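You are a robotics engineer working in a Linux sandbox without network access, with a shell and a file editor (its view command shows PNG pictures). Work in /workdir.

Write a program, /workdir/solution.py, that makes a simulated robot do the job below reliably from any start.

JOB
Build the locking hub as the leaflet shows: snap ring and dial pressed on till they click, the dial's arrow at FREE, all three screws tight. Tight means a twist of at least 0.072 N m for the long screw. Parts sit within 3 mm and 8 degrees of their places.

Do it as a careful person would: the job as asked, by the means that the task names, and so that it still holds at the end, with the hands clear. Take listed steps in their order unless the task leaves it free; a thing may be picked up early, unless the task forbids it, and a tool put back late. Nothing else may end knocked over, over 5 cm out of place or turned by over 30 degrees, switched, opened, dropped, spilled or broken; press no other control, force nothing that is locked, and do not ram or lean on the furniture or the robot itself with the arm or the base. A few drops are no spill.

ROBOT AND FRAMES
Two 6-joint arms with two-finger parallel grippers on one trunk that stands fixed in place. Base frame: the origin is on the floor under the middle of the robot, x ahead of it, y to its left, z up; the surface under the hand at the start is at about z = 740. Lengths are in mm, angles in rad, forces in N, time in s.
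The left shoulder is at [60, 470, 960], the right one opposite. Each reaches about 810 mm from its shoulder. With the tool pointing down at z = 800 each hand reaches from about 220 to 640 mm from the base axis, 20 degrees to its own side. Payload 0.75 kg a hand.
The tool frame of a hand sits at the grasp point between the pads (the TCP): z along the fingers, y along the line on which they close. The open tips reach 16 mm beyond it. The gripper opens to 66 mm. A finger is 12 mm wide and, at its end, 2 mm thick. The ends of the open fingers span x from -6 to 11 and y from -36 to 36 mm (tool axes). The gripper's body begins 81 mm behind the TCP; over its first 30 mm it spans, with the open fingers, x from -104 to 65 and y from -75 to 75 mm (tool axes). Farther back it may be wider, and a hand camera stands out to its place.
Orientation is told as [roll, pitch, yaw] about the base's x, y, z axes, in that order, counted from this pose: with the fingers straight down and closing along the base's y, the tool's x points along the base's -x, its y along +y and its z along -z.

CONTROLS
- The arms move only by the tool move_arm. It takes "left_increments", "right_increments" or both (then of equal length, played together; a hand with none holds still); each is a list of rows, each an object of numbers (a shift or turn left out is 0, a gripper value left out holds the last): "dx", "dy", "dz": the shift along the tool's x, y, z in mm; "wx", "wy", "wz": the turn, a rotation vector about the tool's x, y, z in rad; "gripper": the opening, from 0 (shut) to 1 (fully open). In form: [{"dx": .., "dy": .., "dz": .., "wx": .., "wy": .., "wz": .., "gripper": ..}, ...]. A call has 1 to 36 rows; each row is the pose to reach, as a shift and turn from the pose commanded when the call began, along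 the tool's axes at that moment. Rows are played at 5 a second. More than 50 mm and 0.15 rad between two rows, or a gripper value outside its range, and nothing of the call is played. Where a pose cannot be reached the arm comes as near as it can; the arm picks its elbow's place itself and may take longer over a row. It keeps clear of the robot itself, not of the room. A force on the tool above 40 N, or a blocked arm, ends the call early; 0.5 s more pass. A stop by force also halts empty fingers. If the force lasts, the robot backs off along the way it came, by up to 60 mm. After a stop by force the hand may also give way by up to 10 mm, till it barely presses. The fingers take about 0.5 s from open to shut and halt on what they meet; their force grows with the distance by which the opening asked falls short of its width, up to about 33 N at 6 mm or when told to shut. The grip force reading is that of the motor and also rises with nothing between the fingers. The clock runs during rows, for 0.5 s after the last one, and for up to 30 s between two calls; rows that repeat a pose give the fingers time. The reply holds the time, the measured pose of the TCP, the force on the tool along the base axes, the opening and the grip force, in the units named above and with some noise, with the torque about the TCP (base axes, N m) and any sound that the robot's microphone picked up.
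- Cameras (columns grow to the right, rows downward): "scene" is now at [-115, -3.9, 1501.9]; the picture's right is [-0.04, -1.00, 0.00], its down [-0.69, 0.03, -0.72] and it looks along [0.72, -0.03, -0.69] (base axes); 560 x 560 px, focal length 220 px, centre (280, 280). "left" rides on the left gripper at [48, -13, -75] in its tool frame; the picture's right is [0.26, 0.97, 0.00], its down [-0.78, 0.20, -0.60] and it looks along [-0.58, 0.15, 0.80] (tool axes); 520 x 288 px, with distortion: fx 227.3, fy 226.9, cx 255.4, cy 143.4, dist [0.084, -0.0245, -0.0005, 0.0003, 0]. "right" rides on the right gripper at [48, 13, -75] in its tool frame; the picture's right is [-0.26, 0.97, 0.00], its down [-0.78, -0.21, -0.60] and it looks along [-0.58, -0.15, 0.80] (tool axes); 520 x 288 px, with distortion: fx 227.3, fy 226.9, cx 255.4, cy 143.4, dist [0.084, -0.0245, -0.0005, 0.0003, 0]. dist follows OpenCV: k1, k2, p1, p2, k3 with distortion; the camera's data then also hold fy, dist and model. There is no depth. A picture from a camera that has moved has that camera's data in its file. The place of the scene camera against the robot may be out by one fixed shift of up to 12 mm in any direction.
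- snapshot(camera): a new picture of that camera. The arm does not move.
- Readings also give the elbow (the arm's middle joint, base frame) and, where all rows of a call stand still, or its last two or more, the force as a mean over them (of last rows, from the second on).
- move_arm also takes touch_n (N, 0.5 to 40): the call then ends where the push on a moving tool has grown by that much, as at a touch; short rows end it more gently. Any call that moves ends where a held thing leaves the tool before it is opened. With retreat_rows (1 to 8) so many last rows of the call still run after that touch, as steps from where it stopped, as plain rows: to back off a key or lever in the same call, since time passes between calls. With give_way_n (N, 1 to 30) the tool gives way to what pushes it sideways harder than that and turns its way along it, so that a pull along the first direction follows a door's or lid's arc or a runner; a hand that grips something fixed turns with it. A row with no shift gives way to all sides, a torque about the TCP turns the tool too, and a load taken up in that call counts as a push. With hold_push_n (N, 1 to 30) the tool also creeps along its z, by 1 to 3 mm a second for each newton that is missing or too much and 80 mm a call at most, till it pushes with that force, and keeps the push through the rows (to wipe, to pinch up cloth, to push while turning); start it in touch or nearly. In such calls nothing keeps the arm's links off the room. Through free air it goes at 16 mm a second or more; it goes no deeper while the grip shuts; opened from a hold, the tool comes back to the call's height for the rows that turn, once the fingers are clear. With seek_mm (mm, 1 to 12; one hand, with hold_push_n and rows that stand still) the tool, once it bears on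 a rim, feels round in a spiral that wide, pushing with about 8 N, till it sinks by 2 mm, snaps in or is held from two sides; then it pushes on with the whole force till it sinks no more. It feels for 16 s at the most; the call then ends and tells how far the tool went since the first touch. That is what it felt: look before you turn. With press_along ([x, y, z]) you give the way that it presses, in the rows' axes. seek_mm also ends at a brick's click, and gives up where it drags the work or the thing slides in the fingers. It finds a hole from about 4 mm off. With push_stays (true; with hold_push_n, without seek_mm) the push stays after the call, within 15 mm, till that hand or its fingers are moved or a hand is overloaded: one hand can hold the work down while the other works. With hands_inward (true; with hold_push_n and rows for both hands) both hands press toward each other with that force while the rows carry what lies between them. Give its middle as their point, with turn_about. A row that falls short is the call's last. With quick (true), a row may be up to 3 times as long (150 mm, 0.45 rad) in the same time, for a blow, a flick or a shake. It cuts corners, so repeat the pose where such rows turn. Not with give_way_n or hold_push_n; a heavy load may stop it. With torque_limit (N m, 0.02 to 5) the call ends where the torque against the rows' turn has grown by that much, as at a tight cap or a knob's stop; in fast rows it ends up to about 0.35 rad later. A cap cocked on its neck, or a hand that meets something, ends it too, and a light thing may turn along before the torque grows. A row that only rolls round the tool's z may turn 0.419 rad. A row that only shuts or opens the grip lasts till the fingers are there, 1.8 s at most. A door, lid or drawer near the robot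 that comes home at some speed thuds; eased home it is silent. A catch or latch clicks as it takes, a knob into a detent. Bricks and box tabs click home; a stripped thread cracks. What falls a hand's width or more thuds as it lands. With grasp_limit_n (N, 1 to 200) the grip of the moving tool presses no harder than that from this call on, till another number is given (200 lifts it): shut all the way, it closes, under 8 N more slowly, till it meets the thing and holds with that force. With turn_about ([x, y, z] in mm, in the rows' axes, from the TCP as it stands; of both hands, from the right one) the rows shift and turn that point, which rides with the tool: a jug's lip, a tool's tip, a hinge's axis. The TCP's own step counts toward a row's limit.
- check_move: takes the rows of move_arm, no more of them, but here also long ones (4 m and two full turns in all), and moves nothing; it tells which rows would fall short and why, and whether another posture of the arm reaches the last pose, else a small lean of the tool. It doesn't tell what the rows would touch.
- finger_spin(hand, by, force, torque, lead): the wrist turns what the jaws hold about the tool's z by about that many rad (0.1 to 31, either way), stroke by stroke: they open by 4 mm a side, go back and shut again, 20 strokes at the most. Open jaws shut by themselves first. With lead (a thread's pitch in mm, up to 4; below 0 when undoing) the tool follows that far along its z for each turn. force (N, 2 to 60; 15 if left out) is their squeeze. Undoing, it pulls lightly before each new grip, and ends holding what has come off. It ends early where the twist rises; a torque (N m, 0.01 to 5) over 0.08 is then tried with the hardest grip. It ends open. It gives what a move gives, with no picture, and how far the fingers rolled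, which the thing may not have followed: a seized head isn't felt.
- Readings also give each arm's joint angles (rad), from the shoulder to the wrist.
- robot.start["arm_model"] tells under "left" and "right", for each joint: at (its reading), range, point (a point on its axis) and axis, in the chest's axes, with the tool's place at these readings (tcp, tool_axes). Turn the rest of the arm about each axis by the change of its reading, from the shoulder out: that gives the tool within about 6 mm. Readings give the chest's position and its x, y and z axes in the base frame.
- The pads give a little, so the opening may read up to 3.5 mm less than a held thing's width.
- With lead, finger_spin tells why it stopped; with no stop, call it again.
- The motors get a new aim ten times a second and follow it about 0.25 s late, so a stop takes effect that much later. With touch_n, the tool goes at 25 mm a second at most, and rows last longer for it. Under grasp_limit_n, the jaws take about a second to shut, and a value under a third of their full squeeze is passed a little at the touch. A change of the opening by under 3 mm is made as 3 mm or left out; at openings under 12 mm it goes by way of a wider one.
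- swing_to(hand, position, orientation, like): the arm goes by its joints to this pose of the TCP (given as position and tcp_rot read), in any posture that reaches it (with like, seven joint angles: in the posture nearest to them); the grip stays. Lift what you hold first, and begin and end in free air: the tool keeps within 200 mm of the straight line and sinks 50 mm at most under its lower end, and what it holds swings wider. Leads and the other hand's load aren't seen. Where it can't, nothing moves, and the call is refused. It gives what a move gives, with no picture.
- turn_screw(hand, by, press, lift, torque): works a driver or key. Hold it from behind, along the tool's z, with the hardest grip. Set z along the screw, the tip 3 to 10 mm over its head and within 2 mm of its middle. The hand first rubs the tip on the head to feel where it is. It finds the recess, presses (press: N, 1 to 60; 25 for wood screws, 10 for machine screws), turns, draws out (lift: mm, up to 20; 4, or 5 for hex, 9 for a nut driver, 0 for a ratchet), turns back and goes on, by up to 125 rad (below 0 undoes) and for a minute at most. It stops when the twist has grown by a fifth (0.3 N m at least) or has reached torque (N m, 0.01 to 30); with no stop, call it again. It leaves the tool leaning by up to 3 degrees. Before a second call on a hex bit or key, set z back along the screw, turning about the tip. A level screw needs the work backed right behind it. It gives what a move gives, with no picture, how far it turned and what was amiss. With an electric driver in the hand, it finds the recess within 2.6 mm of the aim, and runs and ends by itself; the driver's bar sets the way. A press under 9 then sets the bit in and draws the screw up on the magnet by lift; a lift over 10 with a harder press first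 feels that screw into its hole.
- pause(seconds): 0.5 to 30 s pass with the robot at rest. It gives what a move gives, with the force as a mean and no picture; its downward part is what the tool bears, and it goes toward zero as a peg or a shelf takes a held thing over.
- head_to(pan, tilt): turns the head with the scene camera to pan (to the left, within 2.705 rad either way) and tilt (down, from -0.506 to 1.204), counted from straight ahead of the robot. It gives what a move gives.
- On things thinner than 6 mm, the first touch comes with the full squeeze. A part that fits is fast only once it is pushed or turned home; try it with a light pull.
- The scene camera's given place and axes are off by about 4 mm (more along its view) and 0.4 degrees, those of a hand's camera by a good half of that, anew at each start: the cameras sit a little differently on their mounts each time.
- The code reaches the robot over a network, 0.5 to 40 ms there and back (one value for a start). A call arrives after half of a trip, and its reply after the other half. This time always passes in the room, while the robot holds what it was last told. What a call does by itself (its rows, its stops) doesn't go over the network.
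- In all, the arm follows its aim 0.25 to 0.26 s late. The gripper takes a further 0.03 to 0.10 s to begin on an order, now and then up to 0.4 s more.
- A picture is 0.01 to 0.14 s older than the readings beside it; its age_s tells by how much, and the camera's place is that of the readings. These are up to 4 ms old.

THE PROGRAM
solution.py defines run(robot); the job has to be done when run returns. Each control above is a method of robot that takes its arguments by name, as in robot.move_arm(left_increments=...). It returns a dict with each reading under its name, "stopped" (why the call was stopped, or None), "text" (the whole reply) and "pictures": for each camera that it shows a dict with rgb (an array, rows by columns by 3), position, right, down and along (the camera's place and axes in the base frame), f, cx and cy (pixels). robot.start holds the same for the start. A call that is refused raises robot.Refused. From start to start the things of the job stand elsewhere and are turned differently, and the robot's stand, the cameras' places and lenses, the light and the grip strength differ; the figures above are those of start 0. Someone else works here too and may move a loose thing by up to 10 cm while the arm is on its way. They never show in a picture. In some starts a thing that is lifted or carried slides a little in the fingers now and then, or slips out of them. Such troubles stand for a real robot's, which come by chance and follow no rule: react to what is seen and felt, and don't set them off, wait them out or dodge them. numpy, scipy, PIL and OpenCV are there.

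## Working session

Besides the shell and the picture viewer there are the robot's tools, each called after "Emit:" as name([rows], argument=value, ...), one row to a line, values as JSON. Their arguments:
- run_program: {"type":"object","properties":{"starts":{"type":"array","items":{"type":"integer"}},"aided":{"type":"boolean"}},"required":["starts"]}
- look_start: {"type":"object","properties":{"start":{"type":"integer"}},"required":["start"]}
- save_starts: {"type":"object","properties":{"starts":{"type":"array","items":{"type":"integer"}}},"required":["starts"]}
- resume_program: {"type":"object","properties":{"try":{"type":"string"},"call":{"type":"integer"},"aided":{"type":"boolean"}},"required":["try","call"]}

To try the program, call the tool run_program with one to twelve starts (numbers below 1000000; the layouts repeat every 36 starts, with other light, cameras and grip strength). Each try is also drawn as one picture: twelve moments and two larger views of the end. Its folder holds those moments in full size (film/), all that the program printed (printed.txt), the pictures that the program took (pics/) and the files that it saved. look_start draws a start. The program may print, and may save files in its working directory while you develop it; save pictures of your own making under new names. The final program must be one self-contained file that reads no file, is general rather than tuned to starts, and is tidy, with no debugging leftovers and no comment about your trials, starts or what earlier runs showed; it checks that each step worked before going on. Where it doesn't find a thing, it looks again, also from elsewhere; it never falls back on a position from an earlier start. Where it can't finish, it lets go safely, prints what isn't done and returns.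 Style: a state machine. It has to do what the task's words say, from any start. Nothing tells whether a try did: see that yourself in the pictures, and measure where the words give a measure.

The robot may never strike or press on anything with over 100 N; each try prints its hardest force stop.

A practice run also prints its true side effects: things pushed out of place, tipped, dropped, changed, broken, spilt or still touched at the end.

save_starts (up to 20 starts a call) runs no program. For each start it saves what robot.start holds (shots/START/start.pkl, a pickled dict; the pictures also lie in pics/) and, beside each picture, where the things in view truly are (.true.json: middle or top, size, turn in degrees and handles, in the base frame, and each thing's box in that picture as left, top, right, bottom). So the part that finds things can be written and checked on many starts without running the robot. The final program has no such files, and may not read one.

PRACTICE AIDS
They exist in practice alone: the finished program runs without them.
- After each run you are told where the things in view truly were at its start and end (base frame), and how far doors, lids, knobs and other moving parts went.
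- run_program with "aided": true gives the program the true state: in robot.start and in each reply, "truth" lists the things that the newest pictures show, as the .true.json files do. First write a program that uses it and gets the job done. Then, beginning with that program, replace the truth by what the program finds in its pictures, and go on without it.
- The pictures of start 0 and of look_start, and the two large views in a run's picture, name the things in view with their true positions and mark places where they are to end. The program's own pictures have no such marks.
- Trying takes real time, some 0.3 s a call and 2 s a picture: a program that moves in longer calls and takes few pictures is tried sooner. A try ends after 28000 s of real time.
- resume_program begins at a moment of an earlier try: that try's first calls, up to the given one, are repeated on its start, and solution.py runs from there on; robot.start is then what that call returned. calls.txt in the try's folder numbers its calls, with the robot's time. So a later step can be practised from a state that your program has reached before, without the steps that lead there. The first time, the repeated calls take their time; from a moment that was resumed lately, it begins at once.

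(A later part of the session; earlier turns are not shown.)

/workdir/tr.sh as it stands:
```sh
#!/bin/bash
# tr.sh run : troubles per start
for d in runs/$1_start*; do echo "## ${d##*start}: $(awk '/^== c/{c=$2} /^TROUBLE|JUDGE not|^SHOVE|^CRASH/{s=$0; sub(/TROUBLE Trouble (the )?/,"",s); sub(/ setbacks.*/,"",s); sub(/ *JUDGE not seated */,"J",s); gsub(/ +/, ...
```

```bash
cd /workdir; sed -n 1,380p src/k_job.py
```

```text
# ---------------------------------------------------------------- the job

IN_HAND = np.array([2.5, 0.5, 2.5, 0.02, 0.1, 0.04])
AT_HUB = np.array([1.5, 1.5, 1.2, 0.006, 0.006, 0.006])
STILL = np.array([0.4, 0.4, 0.4, 0.002, 0.002, 0.002])
IN_PLACE = np.array([0.8, 0.8, 0.6, 0.008, 0.008, 0.02])
SLIDES = [(0, 0, 0), (0, 0, 0.12), (0, 0, -0.12), (0, 0, 0.24), (0, 0, -0.24), (-1.5, 3, 0), (1.5, -3, 0)]
WIDE_SLIDES = list(product((-4, 0, 4), (-5, 0, 5), (-0.5, -0.33, -0.16, 0, 0.16, 0.33, 0.5)))
SWIVELS = list(product((-4, 4), (-4, 4), (-1.0, -0.85, -0.68, 0.68, 0.85, 1.0)))
NUDGES = np.array([(-0.5, 0, 0), (-1.5, 0.6, 0), (-1.5, -0.6, 0), (0.3, 0, 0), (-2.3, 0, 0), (-0.7, 1.2, 0), (-0.7, -1.2, 0)])
COVER_PUSHES = [(0, 0, -8.0), (-4.0, 0, -9.0), (-3.0, -2.5, -9.0), (-3.0, 2.5, -9.0), (3.0, 0, -9.0)]
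BODY_TOP = 34.0
TWISTS = (0.14, 0.08)
DRIVER_PUSH = 9.0
PATIENCE = 14


class Job(Survey):
    """The state machine. Each state is a method that returns the next one.

    part: what is being worked on. move: how it is taken next. attempt: the move that last brought it to the hub.
    screw: the one that the driver is set on.
    """

    def __init__(self, robot):
        super().__init__(robot)
        self.part, self.move, self.attempt, self.screw = None, None, None, None
        self.post, self.driver_rest = np.zeros(3), None

    def slack_screws(self):
        return [part for part in self.parts if part.shape is SCREW and not part.tight]

    def progress(self):
        self.setbacks, self.attempt = 0, None
        mark_point(self, 'c%d%s' % (len(self.fitted), 't' * (3 - len(self.slack_screws()))))

    # -- measuring

    def in_hand(self, arm, pictures, things=(), doubts=(), hiding=()):
        """Fits the held part, with whatever else is given; the first picture is from the holding hand."""
        part, grip, fits = arm.held.part, arm.tool @ pose(PINCH), []
        if not arm.holds():
            raise Trouble("the %s has left the fingers" % part.name)
        part.pose = arm.tool @ arm.held.pose
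        doubts = {**dict(doubts), part: doubt(IN_HAND, part, grip) + doubt([0, 0, 0, 0, 0, 0.05])}
        for slides in (SLIDES, WIDE_SLIDES + SWIVELS * (part is self.driver)):
            starts = [grip @ twist([x, 0, z, 0, turn, 0]) @ inv(grip) @ part.pose for x, z, turn in slides]
            fits += [Fit([*things, part], pictures, doubts, starts={part: start}, riding={part: pictures[0]}, hiding=hiding)
                     for start in starts]
            fit = max(fits, key=lambda fit: fit.score(part) + fit.score())
            if fit.score(part) > 0.5:
                break
        held = keep_turn(part, arm.mount @ fit.between(pictures[0], part), arm.held.pose)
        say('  hand pics', [p.index for p in pictures], 'part', np.array([fit.score(part, p) for p in pictures]), 'hub', np.array([[fit.score(t, p) for p in pictures] for t in things]).ravel(), 'w', arm.width, 'slid', np.round(untwist(inv(arm.held.pose) @ held) * DEG, 1))
        note(fit)
        arm.held.pose, part.pose = held if fit.score(part) > UNSEEN else arm.held.pose, None
        return fit

    def take_bearings(self, arm):
        """Sets an arm's belief of its place by a look at the hub; tells whether the hub was seen."""
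        other = arm.partner
        place = other.tool @ other.held.pose if other.held else self.part.pose
        hiding = [] if place is None else [Thing(self.part.shape, place)] * (self.part not in self.fitted)
        camera = self.locate(arm, arm.look(other), arm.q, 14, [6, 6, 6, 0.03, 0.03, 0.03], hiding)
        if camera is not None:
            self.calibrate()
            arm.set_trim(camera @ inv(arm.tool @ arm.mount))
        return camera is not None

    def watch(self, arm, target, unlike=None):
        """Takes the other hand to where it can watch this one at work on a point."""
        eye = arm.partner
        for _ in range(3):
            self.travel(eye, self.posts(arm, target, unlike), OPENING)
            if self.take_bearings(eye):
                self.post = eye.tool[:3, 3]
                return
            unlike = apply(eye.tool, eye.mount[:3, 3])
        raise Trouble("the hub is not seen from the side")

    def watched(self, arm):
        return norm(arm.partner.tool[:3, 3] - self.post) < 15.0

    def stereo(self, arm, earlier=()):
        """Pictures of the hub from both hands, what it is known by, the doubts about all these, and the rest of it."""
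        pictures, (marks, rest) = [arm.look(), *earlier, arm.partner.look(arm)], self.landmarks()
        doubts = {mark: doubt(IN_PLACE) for mark in marks if mark.shape in (CAM, COVER)}
        doubts.update({picture: doubt(STILL if k else AT_HUB, picture, self.base.pose) for k, picture in enumerate(pictures)})
        return pictures, marks, doubts, rest

    def adopt(self, arm, fit, pictures, marks):
        """Takes over what a fit tells of the cameras' places and of the parts on the hub."""
        for hand, picture in ((arm, pictures[0]), (arm.partner, pictures[-1])):
            hand.set_trim(fit.poses[picture] @ inv(picture.pose) @ hand.trim)
        for mark in marks:
            if fit.score(mark) > SEEN:
                mark.pose = fit.poses[mark]

    def sight(self, arm, earlier=()):
        """Measures the held part against the hub; tells how well it shows in all, and from the side."""
        pictures, marks, doubts, rest = self.stereo(arm, earlier)
        fit = self.in_hand(arm, pictures, marks, doubts, rest)
        self.adopt(arm, fit, pictures, marks)
        say('    off', np.round(self.offset(arm.tool @ arm.held.pose, 0) * DEG, 1), 'cams', *[np.round(untwist(inv(self.base.pose) @ fit.poses[p] @ inv(p.pose) @ self.base.pose) * DEG, 1) for p in pictures], truth_of(self, self.part, arm.tool @ arm.held.pose))
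        return fit.score(self.part), fit.score(self.part, pictures[-1])

    def first_sight(self, arm):
        """Measures the held part over its mate: from a second side too, if the first one does not tell enough."""
        target = self.goal(self.part, self.part.entry)[:3, 3]
        self.watch(arm, target)
        if self.part is self.driver or min(self.sight(arm)) < FAINT:
            earlier = arm.partner.look(arm)
            self.watch(arm, target, earlier.pose[:3, 3])
            if self.sight(arm, [earlier])[0] < UNSEEN:
                raise Trouble("the %s is not seen in the fingers" % self.part.name)

    def offset(self, T, height):
        """How far a pose of the part is from the one over its mate at this height."""
        return untwist(inv(self.goal(self.part, height, self.move.turn) @ self.part.nose) @ T @ self.part.nose)

    # -- handling

    def holding_at(self, T):
        """The tool's pose that gives the held part this pose, or comes as near to that as the reach allows."""
        arm, held = self.move.arm, self.move.arm.held
        pivot = rot_log((held.pose @ self.move.grip)[:3, :3])
        noses = [pose(held.nose(), rot_exp(-share * pivot) @ held.pose[:3, :3]) for share in np.linspace(0, 1, 9)]
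        poses = [arm.leant(T @ held.part.nose @ inv(nose), held.nose(), held.part.give) for nose in noses]
        return next((S for S in poses if arm.slack(S) > -20), poses[0])

    def aim(self, height):
        """The tool's pose with the held part over its mate, at a height over the flange."""
        return self.holding_at(self.goal(self.part, height, self.move.turn))

    def overlap(self):
        """How much deeper than planned the fingers hold the part."""
        return max(self.part.low - tips_height(inv(self.move.arm.held.pose)), 0)

    def lower(self, aside=(0, 0, 0)):
        """Lowers the held part on its mate as far as the fingers can follow it; tells its height over the flange."""
        arm, part = self.move.arm, self.part
        T = shifted(self.aim(part.entry), np.array(aside) - UP * part.entry)
        return arm.sink(T, arm.held.nose(), part.free + self.overlap(), part.push)

    def enter(self):
        """Sets the held part on its mate till the pictures show it lined up and in; tells its height over the flange."""
        arm, part = self.move.arm, self.part
        depth, short = min(4.5, part.entry - part.free), 4.0 if part.rod else 3.0
        self.first_sight(arm)
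        for k, nudge in enumerate(min(depth / 2, 1) * NUDGES):
            entry = part.entry + self.overlap() * (part.shape is COVER)
            T, point = shifted(self.aim(entry), rot_z(arm.azimuth(arm.tool[:3, 3])) @ nudge), arm.held.nose()
            way = arm.approach(T, point, 0.55, short)
            arm.follow([way(height) for height in np.linspace(short, -depth - 0.5, 5)[1:]], free=False)
            say('    stroke', arm.miss(T, point) @ rot_z(arm.azimuth(arm.tool[:3, 3])))
            arm.sink(T, point, 1.5 - depth, 3.0)
            seen, _ = self.sight(arm)
            off = self.offset(arm.tool @ arm.held.pose, 0)
            play = 3.5 if part.rod and off[2] < entry - 2.5 else part.play + 0.12 * k
            if seen > UNSEEN and norm(off[:2]) < play and norm(off[3:5]) < part.sway:
                height = self.lower() if part.shape is PIN else off[2]
                if height < entry - depth + 2.7 or part is self.driver:
                    return height
        raise Trouble("the %s does not go in" % part.name)

    def let_go(self, arm):
        """Opens the fingers round the held part, and takes the hand off it."""
        part = arm.held.part
        arm.relax()
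        part.pose, arm.held = arm.tool @ arm.held.pose, None
        arm.grip(min(arm.width + 6, OPENING), 3)
        arm.rise(part.hull(part.pose)[:, 2].max() - tips_height(arm.tool) + 14)

    def leave(self):
        """Lets the part go at the place on the table that it was brought to."""
        place = self.move.place
        self.let_go(self.move.arm)
        self.part.pose = pose([*self.part.pose[:2, 3], place[2, 3]], place[:3, :3])
        self.setbacks += 0.5

    # -- states: getting ready

    def prepare(self):
        """Measures the cameras and the arms, and finds everything."""
        for arm in self.arms:
            if not arm.learn_camera():
                self.overlook(arm, 260, 330)
                arm.learn_camera()
        first = self.find_base()
        for arm in (first, first.partner):
            self.gauge(arm, FAR_VIEWS, 25.0)
        self.survey()
        for arm in self.arms:
            self.gauge(arm, NEAR_VIEWS)
        mark_point(self, 'c0')
        return self.choose

    def search(self):
        """Looks for what is missing: on the table, and then on the hub if it has been there."""
        self.survey()
        if self.part.pose is not None:
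            return self.plan
        self.setbacks += 2
        return self.inspect if self.attempt else self.choose

    def choose(self):
        """Takes up the next step of the leaflet."""
        self.part = next((part for part in self.parts if part not in self.fitted), None)
        if self.part is None or self.setbacks > PATIENCE:
            return self.finish
        if self.part.shape is DIAL and self.slack_screws():
            self.part = next((screw for screw in self.slack_screws() if screw.cross is None), self.driver)
            if self.part is not self.driver:
                return self.run_down if self.part.owed > 0 else self.study
        if self.part.pose is None:
            return self.search
        if self.part is self.driver and self.driver.cross is None:
            return self.study
        on_hub = self.attempt and norm((self.part.pose - self.goal(self.part, 0))[:2, 3]) < 12 and not lying(self.part.pose)
        return self.inspect if on_hub else self.plan

    # -- states: taking a part

    def plan(self):
        """Chooses the hand and the grip."""
        part = self.part
        for arm in self.arms:
            arm.set_trim(np.eye(4))
        part.pose = self.grounded(part)
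        part.low = part.lowest if self.in_store(part, part.pose) else max(part.lowest, 0.8)
        if part.shape is SCREW:
            part.mate = COVER
        if part is self.driver:
            self.move = self.driver_grip(self.slack_screws())
        elif lying(part.pose):
            ends = [part.pose, part.pose @ pose([0, 0, part.height], rot_x(np.pi))][:1 + (part.shape is PIN)]
            self.move, part.pose = max(((self.raising(part, T), T) for T in ends), key=lambda pair: pair[0].worth)
        else:
            self.move = self.route(part)
        if self.move.worth < -1:
            return self.shove
        say('PLAN', part.name, self.move.arm.side, 'worth %.2f' % self.move.worth, 'at', np.round(part.pose[:3, 3]), 'tilt %.2f' % tilt_of(part.pose), 'lean %.2f' % np.arccos(-self.move.grip[2, 2]), 'heading', round(np.degrees(heading_of(part.pose @ self.move.grip))), 'turn', round(np.degrees(self.move.turn)), None if self.move.place is None else self.move.place[:2, 3], self.move.dragged, 't', round(REC.t))
        return self.close_in

    def shove(self):
        """Pushes a part that no hand can take to where one can."""
        part = self.part
        loose = part.pose[2, 3] < FLANGE - 5 and part is not self.driver and not self.in_store(part, part.pose)
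        move = self.shoving(part) if loose and not part.leads else NO_MOVE
        if not move.arm:
            self.doubt_place(part)
            raise Trouble("no hand can take the " + part.name)
        say('SHOVE', part.name, move.arm.side, 'worth %.2f' % move.worth, part.pose[:3, 3], move.place[:3, 3], 'lean %.2f' % np.arccos(-move.grip[2, 2]))
        arm, T, way = move.arm, part.pose @ move.grip, unit((move.place - part.pose)[:3, 3])
        self.use(arm)
        self.travel(arm, shifted(T, UP * 20), 0.0)
        arm.line(T, 5.0)
        arm.line(shifted(move.place @ move.grip, SHOVE_GAP * way), 5.0, free=False)
        arm.line(shifted(arm.tool, -SHOVE_GAP * way), 4.0)
        arm.rise(30)
        part.pose = move.place
        self.setbacks += 1
        return self.choose

    def way_up(self):
        """The direction from which the fingers come to the part."""
        return self.part.pose[:3, 2] if self.part.leans(self.part.pose) else UP

    def close_in(self):
        """Measures the part from beside it and from just over it."""
        part, arm, grip = self.part, self.move.arm, self.move.grip
        self.use(arm)
        self.travel(arm, self.vantage(arm, part, (part.pose @ grip)[:3, :3]), OPENING)
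        first, clutter, before = arm.look(), [Clutter(self.blocks(part))], part.pose
        sigmas = IN_HOLDER if part is self.driver else LEANING if part.leans(before) else RESTING
        score, found = spot(part.shape, [first], [before], 18, sigmas, part.period * (part.cross is None), hiding=clutter)
        say('  first pic', first.index, 'score %.2f' % score, np.round(untwist(inv(part.pose) @ keep_turn(part, found, part.pose)) * DEG, 1), truth_of(self, part, found))
        note_pose(first, part.shape, found)
        if score < FAINT:
            self.doubt_place(part, gone=True)
            raise Trouble("the %s is not where it was" % part.name)
        part.pose = keep_turn(part, found, before)
        change = untwist(inv(before) @ part.pose)
        if norm(change[3:]) > 0.2 or norm(change[:2]) > 10:
            self.setbacks += 1
            return self.plan if self.setbacks <= PATIENCE else self.finish
        T, up = part.pose @ grip, self.way_up()
        self.travel(arm, shifted(T, up * ((part.hull(part.pose) @ up).max() - (apply(T, PAD) @ up).min() + 16)))
        second, ray = arm.look(), unit(part.pose[:3, 3] - first.pose[:3, 3])
        doubts = {part: doubt(sigmas * [0.7, 0.7, 1, 1, 1, 0.6], part, pose(part.pose[:3, 3])),
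                  first: doubt(STILL, first, part.pose)}
        starts = [{part: shifted(part.pose, ray * depth)} for depth in np.arange(-16, 17, 4)]
        starts += [{part: S, first: S @ inv(part.pose) @ first.pose}
                   for S in peaks(part.shape, second, [part.pose], 9, 2, clutter) if not part.rod]
        fit = max((Fit([part], [first, second], doubts, (6, 4, 2), start, hiding=clutter) for start in starts),
                  key=lambda fit: fit.score(first) + fit.score(second))
        say('  second pic', second.index, 'score', np.array([fit.score(first), fit.score(second)]), np.round(untwist(inv(part.pose) @ fit.poses[part]) * DEG, 1), fit.poses[part][:3, 3])
        note(fit)
        if min(fit.score(first), fit.score(second)) < UNSEEN or fit.score() < FAINT:
            self.doubt_place(part)
            raise Trouble("the two views of the %s do not agree" % part.name)
        part.pose = keep_turn(part, fit.poses[part], part.pose)
        return self.pick

    def pick(self):
        """Takes the part and lifts it."""
        part, arm, grip = self.part, self.move.arm, self.move.grip
        T, flat, dragged = part.pose @ grip, lying(part.pose), self.move.dragged
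        bearing = COVER_PUSHES if part.shape is COVER else [(0, 0, -4.0)] * bool(flat or part.low > part.lowest)
        span = 5.0 if flat and part.shape is SCREW else part.span
        arm.grip(part.opening, 1)
        way = arm.approach(T, PINCH, 0.8 if part.shape is COVER else 1.2, 8.0, 18.0, self.way_up())
        arm.follow([way(height) for height in (6, 4, 2, 0)], free=not bearing)
        for force in bearing:
            arm.press(shifted(T, UP * (arm.miss(T, PINCH)[2] - 1.0)), PINCH, rot_z(heading_of(T)) @ force, rows=2)
            say('  miss', force, arm.miss(T, PINCH))
            if arm.miss(T, PINCH)[2] < 0.3:
                break
        if not bearing: say('  miss', arm.miss(T, PINCH))
        if arm.grip(0, grasp_limit_n=10.0 if dragged else part.squeeze):
            arm.grip(0)
        if bearing and not dragged:
            arm.relax()
        say('  width', arm.width, 'force', arm.squeeze)
        shallow = part.shape is COVER and arm.width < 39.6 and not dragged
        if abs(arm.width - span + 1.0) > np.clip(0.22 * span, 1.7, 3.5) + 2.5 * dragged or arm.squeeze < 4.0 or shallow:
            self.doubt_place(part)
            raise Trouble("the fingers missed the " + part.name)
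        held = inv(arm.tool) @ part.pose
        held[1, 3] -= apply(held @ grip, PINCH)[1]
        lift, arm.held, part.pose = self.lift(part), Hold(part, held, arm.width), None
        part.leads, part.dropped = [], False
        if dragged:
            return self.drag
        if part is self.driver:
            self.driver_rest, part.cross, self.setbacks = (arm.q, held), None, self.setbacks + 1
        arm.rise(lift)
        self.in_hand(arm, [arm.look()])
        return self.next_screw if part is self.driver else self.insert if self.move.place is None else self.set_down

    def drag(self):
        """Draws the part over the table to where it can be lifted."""
        arm = self.move.arm
        T = self.move.place @ inv(arm.held.pose)
        path = arm.line_path(arm.tool, shifted(T, UP * (arm.tool[2, 3] - 1.0 - T[2, 3])), 6.0)
        poses = np.array([arm.tool, *map(arm.true_pose, path)])
        arm.sweep(poses[1:first_of(arm.slack(poses) < min(arm.slack(arm.tool), 0) - 4.0)], PINCH, -UP * 4.0)
        self.move.place = pose(self.move.place[:3, 3], rot_z(yaw_of(arm.tool @ arm.held.pose)))
        self.leave()
        return self.choose

    def set_down(self):
        """Puts the part on the table, to be taken anew."""
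        arm, place = self.move.arm, self.move.place
        self.use(arm)
        arm.set_trim(np.eye(4))
        self.travel(arm, self.holding_at(shifted(place, UP * 18)))
        self.in_hand(arm, [arm.look()])
        arm.sink(self.holding_at(place), arm.held.pose[:3, 3], -8.0, 3.0)
        self.leave()
        return self.choose

    # -- states: fitting a part

    def insert(self):
        """Enters the held part and lowers it."""
        arm, part = self.move.arm, self.part
        mark_point(self, 'h%d' % len(self.fitted))
        part.presses, part.coaxed, arm.heard, self.attempt = 0, 0, False, self.move
        self.move.axes = (self.goal(part, 0, self.move.turn) @ self.move.grip)[:3, :3]
        self.travel(arm, self.aim(part.entry + 13))
        self.enter()
        if part.shape is SCREW:
            return self.feed
        if part.free < part.entry and part.shape is not PIN:
            self.lower()
        mark_point(self, 'i%d' % len(self.fitted))
        self.let_go(arm)
```

```bash
cd /workdir; sed -n 380,700p src/k_job.py; cat tmp/dev.py tmp/x24.py
```

```text
        self.let_go(arm)
        return self.inspect

    def feed(self):
        """Takes a screw on through the body, drawing the cover's hole over the body's on the way."""
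        arm, screw = self.move.arm, self.part
        arm.sink(self.aim(0), arm.held.pose[:3, 3], BODY_TOP + 10, 3.0)
        screw.mate = BASE
        for k in range(8):
            aside = polar(0.45 * k ** 0.5, 2.4 * k)
            arm.line(shifted(self.aim(BODY_TOP + 8), aside), 1.5, free=False)
            self.sight(arm)
            arm.line(shifted(self.aim(BODY_TOP + 3), aside), 1.5, free=False)
            if self.lower(aside) < BODY_TOP - 5:
                self.let_go(arm)
                return self.inspect
        raise Trouble("the screw does not find the body's hole")

    def inspect(self):
        """Measures how the part sits on the hub."""
        self.move = self.attempt
        arm, part = self.move.arm, self.part
        home = self.goal(part, part.seat, self.move.turn)
        top, part.pose = apply(home, [0, 0, part.height]), home if part.pose is None else part.pose
        if not self.watched(arm):
            self.use(arm)
        self.travel(arm, watch_pose(arm, self.move.axes, top, 140 + part.radius, self.blocks()), OPENING)
        if not self.watched(arm):
            self.watch(arm, top)
        pictures, marks, doubts, rest = self.stereo(arm)
        part.pose = home
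        doubts[part] = doubt([2, 2, 12, 0.1, 0.1, 0.1])
        level = [shifted(home, UP * z) for z in np.arange(0, min(part.entry - part.seat, 40) + 3, 3.0)]
        hanging = [level[max(len(level) - k, 0)] @ pose(R=R) for R in TILTS[:8] for k in (2, 4) if not part.rod]

        def best_fit(starts):
            return max((Fit([*marks, part], pictures, doubts, starts={part: start}, hiding=rest) for start in starts),
                       key=lambda fit: fit.score(part) + fit.score())

        fit = best_fit(level + hanging)
        if part.shape in (COVER, DIAL):
            fit = best_fit(fit.poses[part] @ pose(R=rot_z(turn)) for turn in np.arange(0, 2 * np.pi, 0.2))
        note(fit)
        self.adopt(arm, fit, pictures, marks)
        say('  inspect pics', [p.index for p in pictures], 'part', np.array([fit.score(part, p) for p in pictures]), 'hub', np.array([[fit.score(t, p) for p in pictures] for t in marks]).ravel(), 'off', np.round(untwist(inv(home) @ keep_turn(part, fit.poses[part], home)) * DEG, 1), truth_of(self, part, home))
        score = min(fit.score(part, picture) for picture in pictures) if part.dropped else fit.score(part)
        part.pose = keep_turn(part, fit.poses[part], home) if score > UNSEEN else None
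        mark_point(self, 'n%d' % len(self.fitted))
        if part.pose is None:
            raise Trouble("the %s is not seen on the hub" % part.name)
        return self.judge

    def judge(self):
        """Decides what the part on the hub still needs."""
        part = self.part
        off = self.offset(part.pose, part.seat)
        pressed_home = self.move.arm.heard or part.shape is PIN and part.presses > 1
        centred = norm(off[:2]) < part.play + 1.5 and norm(off[3:5]) < 0.15
        lined_up = centred and abs(off[5]) < (0.1 if part.shape is not DIAL else 0.125 if pressed_home else 0.07)
        seated = lined_up and off[2] < (16.0 if part.shape is SCREW else 4.5 if pressed_home else 2.5)
        if seated and (pressed_home or not part.force or part.presses > 3):
            if part.shape not in (CAM, COVER, DIAL):
                part.pose = self.goal(part, part.seat, self.move.turn)
            self.fitted.append(part)
            self.progress()
            return self.choose
        self.setbacks += 0.5
        say('  JUDGE not seated', np.round(off * DEG, 1))
        if self.setbacks > PATIENCE:
            return self.finish
        if lined_up and part.force and part.pose[2, 3] < FLANGE + part.entry - 3 * (part.shape is SNAP_RING):
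            return self.press
        if part.shape is COVER and norm(off[:2]) < 7:
            return self.align if centred else self.coax
        return self.coax if part.sway > 0.2 and norm(off[:2]) < 7 and part.coaxed < 3 else self.plan

    def coax(self):
        """Draws a ring or the cover, which hangs on its mate, toward its high side with the shut fingertips."""
        arm, part, R = self.move.arm, self.part, self.move.axes
        centre, tip = apply(part.pose, [0, 0, part.height]), fingertip(R)
        way = unit(((self.goal(part, 0) - part.pose @ part.nose)[:3, 3] - 20 * part.pose[:3, 2]) * [1, 1, 0])
        T = pose([*centre[:2], max(centre[2], FLANGE + 33)] - R @ tip, R)
        self.travel(arm, shifted(T, UP * 16), 0.0)
        arm.approach(T, tip, 0.8)
        for place in (T, shifted(T, way * (part.shape.tubes[0, 3] + 3.0))):
            arm.line(shifted(place, UP * arm.miss(place, tip)[2]), 2.0, free=False)
            arm.sink(place, tip, -12.0, 3.0)
            arm.relax()
        arm.rise(22)
        part.coaxed += 1
        return self.inspect

    def align(self):
        """Turns the cover by a screw hole, with a corner of the shut fingertips, till it drops over the clutch ring's lugs."""
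        arm, cover = self.move.arm, self.part
        error, (hole, R) = self.offset(cover.pose, cover.seat)[5], self.cover_handle(arm, cover)
        tip, turn = fingertip(R), np.clip(-error - 0.03 * np.sign(error), -0.5, 0.5)
        T = pose(apply(cover.pose, hole) - R @ tip, R)
        self.travel(arm, shifted(T, UP * 16), 0.0)
        arm.approach(T, tip, 0.7)
        arm.sink(T, tip, -10.0, 3.0)
        say('ALIGN error %.1f' % np.degrees(error), 'hole', hole, 'heading %.0f lean %.2f' % (np.degrees(heading_of(T)), np.arccos(-R[2, 2])), 'miss', arm.miss(T, tip))
        arm.draw(T, tip, rot_z(yaw_of(cover.pose)) @ (rot_z(turn) @ hole - hole), 4.0)
        arm.relax()
        arm.rise(22)
        return self.inspect

    def press(self):
        """Presses the part home with the fingertips."""
        arm, part, R = self.move.arm, self.part, self.move.axes
        tip = fingertip(R)
        T = pose(apply(part.pose, [0, 0, part.height]) - R @ tip, R)
        self.travel(arm, shifted(T, UP * 16), 20.0 if part.shape is SNAP_RING else 0.0)
        way = arm.approach(T, tip, 0.6)
        arm.follow([way(height) for height in (1.5, 0, -1.5)], free=False)
        for force in np.linspace(8, part.force, 6):
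            stopped = arm.press(shifted(T, UP * (arm.miss(T, tip)[2] - 1.0)), tip, -UP * force, rows=2)
            say('    poke %.0f' % force, arm.miss(T, tip) @ rot_z(arm.azimuth(T[:3, 3])), 'F', np.round(arm.force @ rot_z(arm.azimuth(T[:3, 3]))), extra(arm.reply)[:80])
            if arm.heard or stopped:
                break
        part.presses += 1
        self.setbacks += 0.5
        arm.relax()
        arm.rise(20)
        return self.inspect

    # -- states: the screws

    def run_down(self):
        """Runs a screw down with the fingers, stroke by stroke."""
        screw = self.part
        arm, poses = self.finger_stroke(screw)
        if len(poses) < 6:
            raise Trouble("no hand can turn the screw")
        head, poses = apply(inv(poses[0]) @ screw.pose, [0, 0, 62]), poses[::2]
        self.use(arm)
        self.travel(arm, shifted(poses[len(poses) // 2], UP * 30), OPENING)
        self.take_bearings(arm)
        arm.follow([arm.joints(shifted(T, UP * 22)) for T in poses[len(poses) // 2::-1]], FINGER_GAP)
        way = arm.approach(poses[0], head, 1.0, 11.0, 20.0)
        arm.follow([way(height) for height in (8, 5, 2, 0)], grasp_limit_n=200)
        misses, lift = 0, 0.0
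        while screw.owed > 0 and misses < 6:
            start, stroke = heading_of(arm.tool), [arm.joints(shifted(T, UP * lift)) for T in poses]
            m0 = arm.miss(poses[0], head)
            stopped = arm.follow([stroke[0], *stroke], 0.0, free=False)
            held, slipped = 6.2 < arm.width < 10.2 and not stopped, "left the tool" in (stopped or "")
            screw.owed -= max(wrap(start - heading_of(arm.tool)), 0.2) * (held or slipped)
            screw.owed *= not (slipped and screw.owed < 4.0)
            misses += not held
            say('    turn owed %.1f' % screw.owed, 'm0', np.round(m0, 1), 'm1', np.round(arm.miss(poses[-1], head), 1), 'w', arm.width, 'F', np.round(arm.force), 'lift %.1f' % lift, 'real %.0f' % (_time.time() - _t0))
            arm.follow([stroke[-1]] * 2 + (stroke[::-1] if screw.owed > 0 else []), FINGER_GAP, free=False)
            lift = np.clip(lift - 0.5 * arm.miss(poses[0], head)[2], -3.0, 2.0)
        arm.rise(25)
        arm.look(); say('   ', truth_of(self, screw, screw.pose))
        mark_point(self, 'r%d' % self.parts.index(screw))
        if screw.owed > 0:
            raise Trouble("the fingers do not get hold of the screw")
        return self.choose

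    def study(self):
        """Looks down on a screw, or on the driver in its holder, to see how its cross is turned."""
        part = self.part
        top = apply(part.pose, [0, 0, part.height])
        views = {arm: self.views_down(arm, top) for arm in self.arms}
        arm = min(views, key=lambda arm: min((cost for cost, _ in views[arm]), default=np.inf))
        self.use(arm)
        arm.set_trim(np.eye(4))
        self.travel(arm, ranked(views[arm]), OPENING)
        if part is self.driver:
            picture = arm.look()
            score, found = spot(DRIVER, [picture], [part.pose], 12, IN_HOLDER * [1, 1, 1, 1, 1, 5], part.period)
            note_pose(picture, DRIVER, found)
            clear, cross = score > UNSEEN, yaw_of(found)
            say('STUDY driver pic', picture.index, 'score %.2f' % score, 'change %.0f' % np.degrees(wrap(cross - yaw_of(part.pose), part.period)), 'cross %.0f' % np.degrees(cross), 'cost %.2f' % min(c for c, _ in views[arm]))
            part.pose = part.pose @ pose(R=rot_z(clear * wrap(cross - yaw_of(part.pose), part.period)))
        else:
            self.take_bearings(arm)
            picture = arm.look()
            score, cross = cross_in(picture, top)
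            note_pose(picture, SCREW, part.pose)
            say('STUDY', self.parts.index(part), arm.side, 'pic', picture.index, 'score %.2f' % score, 'cross %.0f' % np.degrees(cross), 'cost %.2f' % min(c for c, _ in views[arm]), truth_of(self, part, part.pose))
            clear, cross = score > SEEN, cross + self.chance.normal(0, 0.07 * max(part.tries - 2, 0))
        if clear or self.setbacks > 2:
            part.cross = cross
        self.setbacks += not clear
        return self.choose

    def next_screw(self):
        """Chooses the screw that suits the grip on the driver best; if none does, the driver is put back."""
        arm = self.move.arm
        odds = [(screw.prospect(self.driver_arc(arm, screw))[0], screw) for screw in self.slack_screws() if screw.cross is not None]
        say('  odds', [(self.parts.index(s), round(o, 2)) for o, s in odds], 'pivot %.2f' % norm(rot_log((arm.held.pose @ self.move.grip)[:3, :3])))
        best, self.screw = best_of(odds)
        return self.tighten if best > 0.08 and tilt_of(arm.held.pose @ self.move.grip) < 0.3 else self.stow

    def tighten(self):
        """Sets the driver on the screw a little short of the recess's turn, and sweeps it round."""
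        arm, driver, screw = self.move.arm, self.driver, self.screw
        self.move.turn = yaw_of(screw.prospect(self.driver_arc(arm, screw))[1]) - yaw_of(self.base.pose)
        driver.home, screw.tries = screw.home, screw.tries + 1
        turns = yaw_of(self.driver_arc(arm, screw))
        mark_point(self, 'd%d_%d' % (self.parts.index(screw), screw.tries))
        say('TIGHTEN', self.parts.index(screw), 'arc', round(np.degrees(SWING_STEP * len(turns))), 'from', round(np.degrees(turns[0])), 'start', round(np.degrees(self.move.turn + yaw_of(self.base.pose))), 'cross', round(np.degrees(screw.cross)), truth_of(self, screw, screw.pose))
        if screw.tries % 2 == 0:
            screw.cross, screw.owed = None, 4 * np.pi * (screw.tries % 6 == 0)
        self.travel(arm, self.aim(driver.entry + 13))
        screw.tight = self.enter() < driver.entry + 2.5 and self.twist()
        arm.relax()
        arm.rise(18)
        self.use(arm)
        self.in_hand(arm, [arm.look()]); say('   tight', screw.tight, truth_of(self, screw, screw.pose))
        if screw.tight:
            self.progress()
        return self.next_screw

    def twist(self):
        """Sweeps the driver round under a push; tells whether the twist rose to its limit, twice at the same turn."""
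        arm, driver, stops = self.move.arm, self.driver, []
        self.park(arm.partner)
        tip, places = arm.held.pose[:3, 3], self.driver_arc(arm, self.screw)
        height = min(arm.sink(self.aim(driver.entry), tip, -2.5, 6.0), 0.5)
        poses, turns = shifted(places @ inv(arm.held.pose), UP * (height - 0.7)), yaw_of(places)
        while len(stops) < 8 and len(poses):
            here = yaw_of(arm.tool @ arm.held.pose)
            ahead = poses[abs(wrap(turns - here)).argmin():][:36]
            arm.press(ahead[0], tip, -UP * DRIVER_PUSH, rows=2)
            stopped = arm.sweep(ahead[1:], tip, -UP * DRIVER_PUSH, torque_limit=TWISTS[len(stops) % 2])
            stops.append(yaw_of(arm.tool @ arm.held.pose))
            say('    swept from %.0f to %.0f of %.0f' % (np.degrees(here), np.degrees(stops[-1]), np.degrees(turns[-1])), 'tip', np.round(apply(inv(self.goal(driver, 0)) @ arm.tool, tip), 1), 'h %.1f' % (apply(ahead[0], tip)[2] - FLANGE), 'tq', arm.reply[arm.side + '_ft_torque'], 'F', np.round(arm.force), 'w', arm.width)
            if "torque" not in (stopped or ""):
                break
            if len(stops) > 1 and abs(wrap(stops[-1] - stops[-2])) < 0.35:
                return True
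        return False

    def stow(self):
        """Puts the driver back in its holder."""
        arm, (q, held) = self.move.arm, self.driver_rest
        self.use(arm)
        arm.set_trim(np.eye(4))
        rest = arm.true_pose(q) @ held
        self.travel(arm, self.holding_at(shifted(rest, UP * 54)))
        for k in range(12):
            self.in_hand(arm, [arm.look()])
            T, tip = self.holding_at(shifted(rest, polar(1.4 * k ** 0.5, 2.4 * k))), arm.held.pose[:3, 3]
            arm.approach(shifted(T, UP * 39), tip, 0.8)
            if arm.sink(T, tip, 2.0, 3.0) < 12.0:
                self.let_go(arm)
                arm.look(); say('   stowed', truth_of(self, self.driver, self.driver.pose))
                return self.choose
        raise Trouble("the driver does not go into its holder")

    # -- states: setbacks, and the end

    def recover(self):
        """Frees the hands after a setback. A part that is still held is tried again or put down."""
        for arm in self.arms:
            arm.grip(None)
            if not arm.holds():
                if arm.held:
                    place = self.goal(self.part, self.part.entry)
                    over_hub = self.attempt is self.move and norm((arm.tool @ arm.held.pose - place)[:2, 3]) < 20
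                    self.part.pose, self.part.dropped, arm.held = place if over_hub else None, True, None
                arm.grip(min(arm.width + 8, OPENING))
            arm.unwind()
            if arm.tool[2, 3] < 900:
                arm.line(arm.raised(arm.tool, arm.tool[2, 3] + 35), 6.0)
        holding = any(arm.held for arm in self.arms)
        if self.setbacks > PATIENCE + 3 * holding:
            return self.finish
        if not self.floors:
            return self.prepare
        if not holding:
            if self.setbacks % 4 >= 3:
                self.survey()
            return self.choose
        if self.part is self.driver:
            return self.stow
        if self.part.shape is SCREW:
            self.part.mate = COVER
            return self.insert
        way_down = self.way_down(self.move.arm, inv(self.move.arm.held.pose) if self.part.rod else self.move.grip)
        if self.move.place is None and (way_down.worth < 0 or self.part.rod and self.setbacks < 3):
            return self.insert
        self.move = way_down if way_down.worth >= 0 else self.move
        return self.set_down

    def finish(self):
        """Lets go of what is still held, on whatever is under it, and takes the hands away."""
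        for arm in self.arms:
            if arm.held:
                arm.sink(arm.tool, PINCH, TABLE - arm.tool[2, 3], 3.0)
                self.let_go(arm)
            self.park(arm)
        return None

    def report(self):
        undone = ["the %s is not fitted" % part.name for part in self.parts if part not in self.fitted]
        undone += ["a screw is not tight" for screw in self.slack_screws() if screw in self.fitted]
        print("Not done: %s." % "; ".join(undone) if undone else "The hub is built.")


def run(robot):
    job = Job(robot)
    state = job.prepare
    while state:
        try:
            state = state()
        except (Trouble, robot.Refused, np.linalg.LinAlgError) as trouble:
            print("Setback: %s." % trouble)
            job.setbacks += 1
            state = job.recover if job.setbacks < PATIENCE + 8 else None
    job.report()


import pickle as _pk, time as _time, os, copy
np.set_printoptions(precision=2, suppress=True, linewidth=220)
DEG = np.array([1, 1, 1, 57.3, 57.3, 57.3])
class Rec:
    """dev wrapper: counts calls, keeps replies"""
    def __init__(s, robot, n=0):
        s._r = robot; s.n = n; s.start = robot.start; s.Refused = robot.Refused; s.truth = robot.start.get('truth') or []; s.t = 0; s.last = None
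        global REC; REC = s
    def __getattr__(s, name):
        if name.startswith('_'): raise AttributeError(name)
        f = getattr(s._r, name)
        def call(**kw):
            r = f(**kw); s.n += 1; s.last = r; s.t = r.get('t', s.t)
            if r.get('truth'): s.truth = r['truth']
            if r.get('stopped'): say('  [%d] STOPPED: %s' % (s.n, r['stopped'][:150]))
            elif name != 'snapshot' and extra(r).strip() and 'every row' not in r['text']: say('  [%d] TEXT: %s' % (s.n, extra(r)[:160]))
            return r
        return call
def extra(r):
    skip = ('t:', 'left_', 'right_', 'chest', 'head pan', 'right joints', 'left joints', 'stops so far')
    return ' | '.join(l for l in r['text'].split('\n') if not l.startswith(skip))
_out = open('dbg.txt', 'w'); _t0 = _time.time()
def say(*a):
    print(*a, file=_out); _out.flush()
PICS = []
_look = Arm.look
def look(self, *others):
    p = _look(self, *others); r = REC.last
    p.index = len(PICS); PICS.append(0)
    with open('pics.pkl', 'ab') as f:
        _pk.dump(dict(side=self.side, pic=r['pictures'][self.side], place=p.pose.copy(), tool=self.tool.copy(), q=self.q.copy(), width=self.width,
                      truth=r.get('truth'), call=REC.n, mount=self.mount.copy(), blocked=np.packbits(p.blocked)), f)
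    return p
Arm.look = look
def shape_name(sh): return next((k for k, v in globals().items() if v is sh), None)
def note(fit):
    with open('fits2.pkl', 'ab') as f:
        for p in fit.poses:
            if isinstance(p, Picture):
                shown = {t for (q, t) in fit.matches if q is p}
                _pk.dump((p.index, fit.poses[p], [(shape_name(t.shape), T, t in shown) for t, T in fit.poses.items() if not isinstance(t, Picture)]), f)
def note_pose(p, shape, T):
    with open('fits2.pkl', 'ab') as f: _pk.dump((p.index, p.pose, [(shape_name(shape), T, True)]), f)
_follow = Arm.follow
def follow(self, path, opening=None, free=True, **o):
    q0 = self.q.copy(); r = _follow(self, path, opening, free, **o)
    with open('moves.pkl', 'ab') as f:
        _pk.dump(dict(side=self.side, q0=q0, goal=path[-1], q=self.q.copy(), way=self.way.copy(), n=len(path), free=free, stop=r, force=self.force, call=REC.n,
                      err=self.tool[:3, 3] - self.true_pose(path[-1])[:3, 3], cmd=self.command.copy()), f)
    return r
Arm.follow = follow
def tpose(t):
    return pose([*t['centre'][:2], t['foot_top_z'][0]], rot_z(np.radians(t['yaw']) + np.pi / 2))
def truth_of(w, part, T):
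    ts = sorted([t for t in REC.truth if t['name'] == part.name], key=lambda t: norm(np.array(t['centre'][:2]) - T[:2, 3]))[:1]
    return ' '.join('TRUE %d %d z%d..%d yaw %d tilt %d' % (*t['centre'][:2], *t['foot_top_z'], t['yaw'] + 90, t['tilt']) for t in ts)
class _P(_pk.Pickler):
    def persistent_id(s, o):
        if isinstance(o, Rec): return ('rec',)
        if isinstance(o, Shape) and shape_name(o): return ('g', shape_name(o))
        if isinstance(o, type) and globals().get(o.__name__) is o and o.__module__ == Job.__module__: return ('g', o.__name__)
class _U(_pk.Unpickler):
    def persistent_load(s, i): return REC if i[0] == 'rec' else globals()[i[1]]
def mark_point(w, tag):
    with open('ck_%s.pkl' % tag, 'wb') as f: _P(f).dump((REC.n, w))
    say('== %s call %d t %.0f real %.0f' % (tag, REC.n, REC.t, _time.time() - _t0))
def restore(robot, path):
    Rec(robot); n, w = _U(open(path, 'rb')).load(); REC.n = n
    w.arms[0].partner, w.arms[1].partner = w.arms[::-1]
    for p, q in zip(w.parts, list_parts() if len(w.parts) == 14 else []): p.__dict__.update({k: v for k, v in q.__dict__.items() if k not in ('pose', 'mate', 'owed', 'untried', 'tight', 'pressed', 'low')})
    return w
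def drive(w, state, stop=None, most=12, limit=9000):
    import traceback
    n = 0
    while state and not (stop and stop(w, state)):
        try: state = state()
        except (Trouble, REC.Refused, np.linalg.LinAlgError) as t:
            say('TROUBLE', type(t).__name__, t, 'in', state.__name__, 'setbacks', w.setbacks, 't', round(REC.t)); n += 1; w.setbacks += 1
            if not isinstance(t, Trouble): say(traceback.format_exc()[-900:])
            state = w.recover if w.setbacks < PATIENCE + 8 else None
            if n > most: print('too many troubles'); break
        except Exception:
            say('CRASH', traceback.format_exc()[-1500:]); print('crash'); break
        if _time.time() - _t0 > limit: print('out of time'); break
    say('END t %.0f real %.0f fitted %d tight %d troubles %d' % (REC.t, _time.time() - _t0, len(w.fitted), 3 - len(w.slack_screws()), n))
    print('fitted %d troubles %d' % (len(w.fitted), n))
def run(robot):
    w = Job(Rec(robot))
    drive(w, w.prepare, None, most=14, limit=9000)
```

```bash
cd /workdir; ./tr.sh 061 | sed 's/J\[[^]]*\];//g' | cut -c1-700; cat d.sh
```

```text
## 144: <c0>   <c1>   <c4>  <c6> hub body has left the fingers in pick; <c9>  <c12> two views of the long screw do not agree in close_in; <c13> fingers do not get hold of the screw in run_down; <c13ttt>  END t 2569 real 7465 fitted 14 tight 3 troubles 3
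## 145: <c0>   <c1>   <c3>  <c4>  <c9>   <c13ttt>  END t 2454 real 4703 fitted 14 tight 3 troubles 0
## 146: <c0>   <c1> no hand can take the dowel pin in shove; no hand can take the dowel pin in shove; dowel pin is not where it was in close_in; SHOVE dowel pin left worth 2.83 [397.17 94.37 748. ] [405.51; dowel pin is not where it was in close_in; fingers missed the dowel pin in pick; no hand can take the dowel pin in shove; two views of the dowel pin do not agree in close_in; no hand can take the dowel pin in shove; fingers missed the dowel pin in pick; dowel pin is not where it was in close_in; dowel pin is not where it was in close_in; SHOVE dowel pin right worth 2.76 [419.91 46.87 748. ] [383.1; dowel pin is not where it was in close_in; END t 860 real 1441 fitted 1 tight 0 troubles 12
## 147: <c0>   <c1>   <c4>  <c8> two views of the nylon cam do not agree in close_in; nylon cam is not where it was in close_in; <c9>  <c13ttt>  END t 2119 real 6026 fitted 14 tight 3 troubles 2
## 148: <c0>   <c1>   <c4>  <c9> SHOVE hub cover left worth 0.48 [627.15 3.93 740.15] [632.7 ; hub cover is not where it was in close_in; SHOVE hub cover left worth 0.13 [629.45 2.69 740.28] [643.45; hub cover is not where it was in close_in; SHOVE hub cover right worth -1.07 [638.13 -10.87 740.22] [64; SHOVE hub cover left worth -1.14 [644.38 24.58 740.22] [668.; no hand can take the hub cover in shove; SHOVE hub cover right worth -1.15 [653.03 -0.04 740.21] [656; SHOVE hub cover left worth -1.18 [656.5 19.66 740.21] [671.8; no hand can take the hub cover in shove; no hand can take the hub cover in shove; SHOVE hub cover right worth -1.19 [662.9 3.38 740.17] [670.9; no hand can take the hub
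## 149: <c0>   <c1>   <c4>  <c9>     hand was stopped on its way in align;  <c13> fingers do not get hold of the screw in run_down; fingers do not get hold of the screw in run_down; fingers do not get hold of the screw in run_down; fingers do not get hold of the screw in run_down; <c13t> hand was stopped on its way in tighten; END t 2701 real 8550 fitted 13 tight 3 troubles 6
## 150: <c0>   <c1>   <c4>  <c9>  <c13ttt>  END t 2461 real 5851 fitted 14 tight 3 troubles 0
## 153: <c0>   <c1>   <c4>  <c9> fingers missed the hub cover in pick; hand met something on its way down in insert;  <c12> two views of the long screw do not agree in close_in; no hand can take the long screw in shove; <c13ttt> two views of the hub dial do not agree in close_in; hub dial is not where it was in close_in;  END t 2564 real 7705 fitted 14 tight 3 troubles 6
## 155: <c0>   <c1>   <c4>  <c9>   <c13ttt> hub dial does not go in in insert; hub dial does not go in in insert; hub dial does not go in in insert;  END t 2480 real 6570 fitted 14 tight 3 troubles 3
## 161: <c0>   <c1>   <c4>  <c9> hub cover is not where it was in close_in;   <c10> two views of the long screw do not agree in close_in; <c12> long screw has left the fingers in insert; <c13> fingers do not get hold of the screw in run_down; fingers do not get hold of the screw in run_down; fingers do not get hold of the screw in run_down; fingers do not get hold of the screw in run_down; fingers do not get hold of the screw in run_down; fingers do not get hold of the screw in run_down; fingers do not get hold of the screw in run_down; fingers do not get hold of the screw in run_down; fingers do not get hold of the screw in run_down; fingers do not get hold of the screw in run_down; fingers
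## 162: <c0>   <c1>   <c4>  <c9>  <c13ttt>  END t 1983 real 5051 fitted 14 tight 3 troubles 0
## 163: <c0>   <c1>   <c4>  <c9>  <c13> fingers do not get hold of the screw in run_down; <c13ttt>  END t 2214 real 5803 fitted 14 tight 3 troubles 1
#!/bin/bash
# d.sh run_start 'from-pattern' nlines [width]
awk -v p="$2" '$0~p{f=1} f{print}' runs/$1/dbg.txt | grep -v "calibrated\|  hub \|push \|poke \|approach\|stroke\| expected\|fixtures\|fall short" | cut -c1-${4:-200} | head -${3:-30}
```

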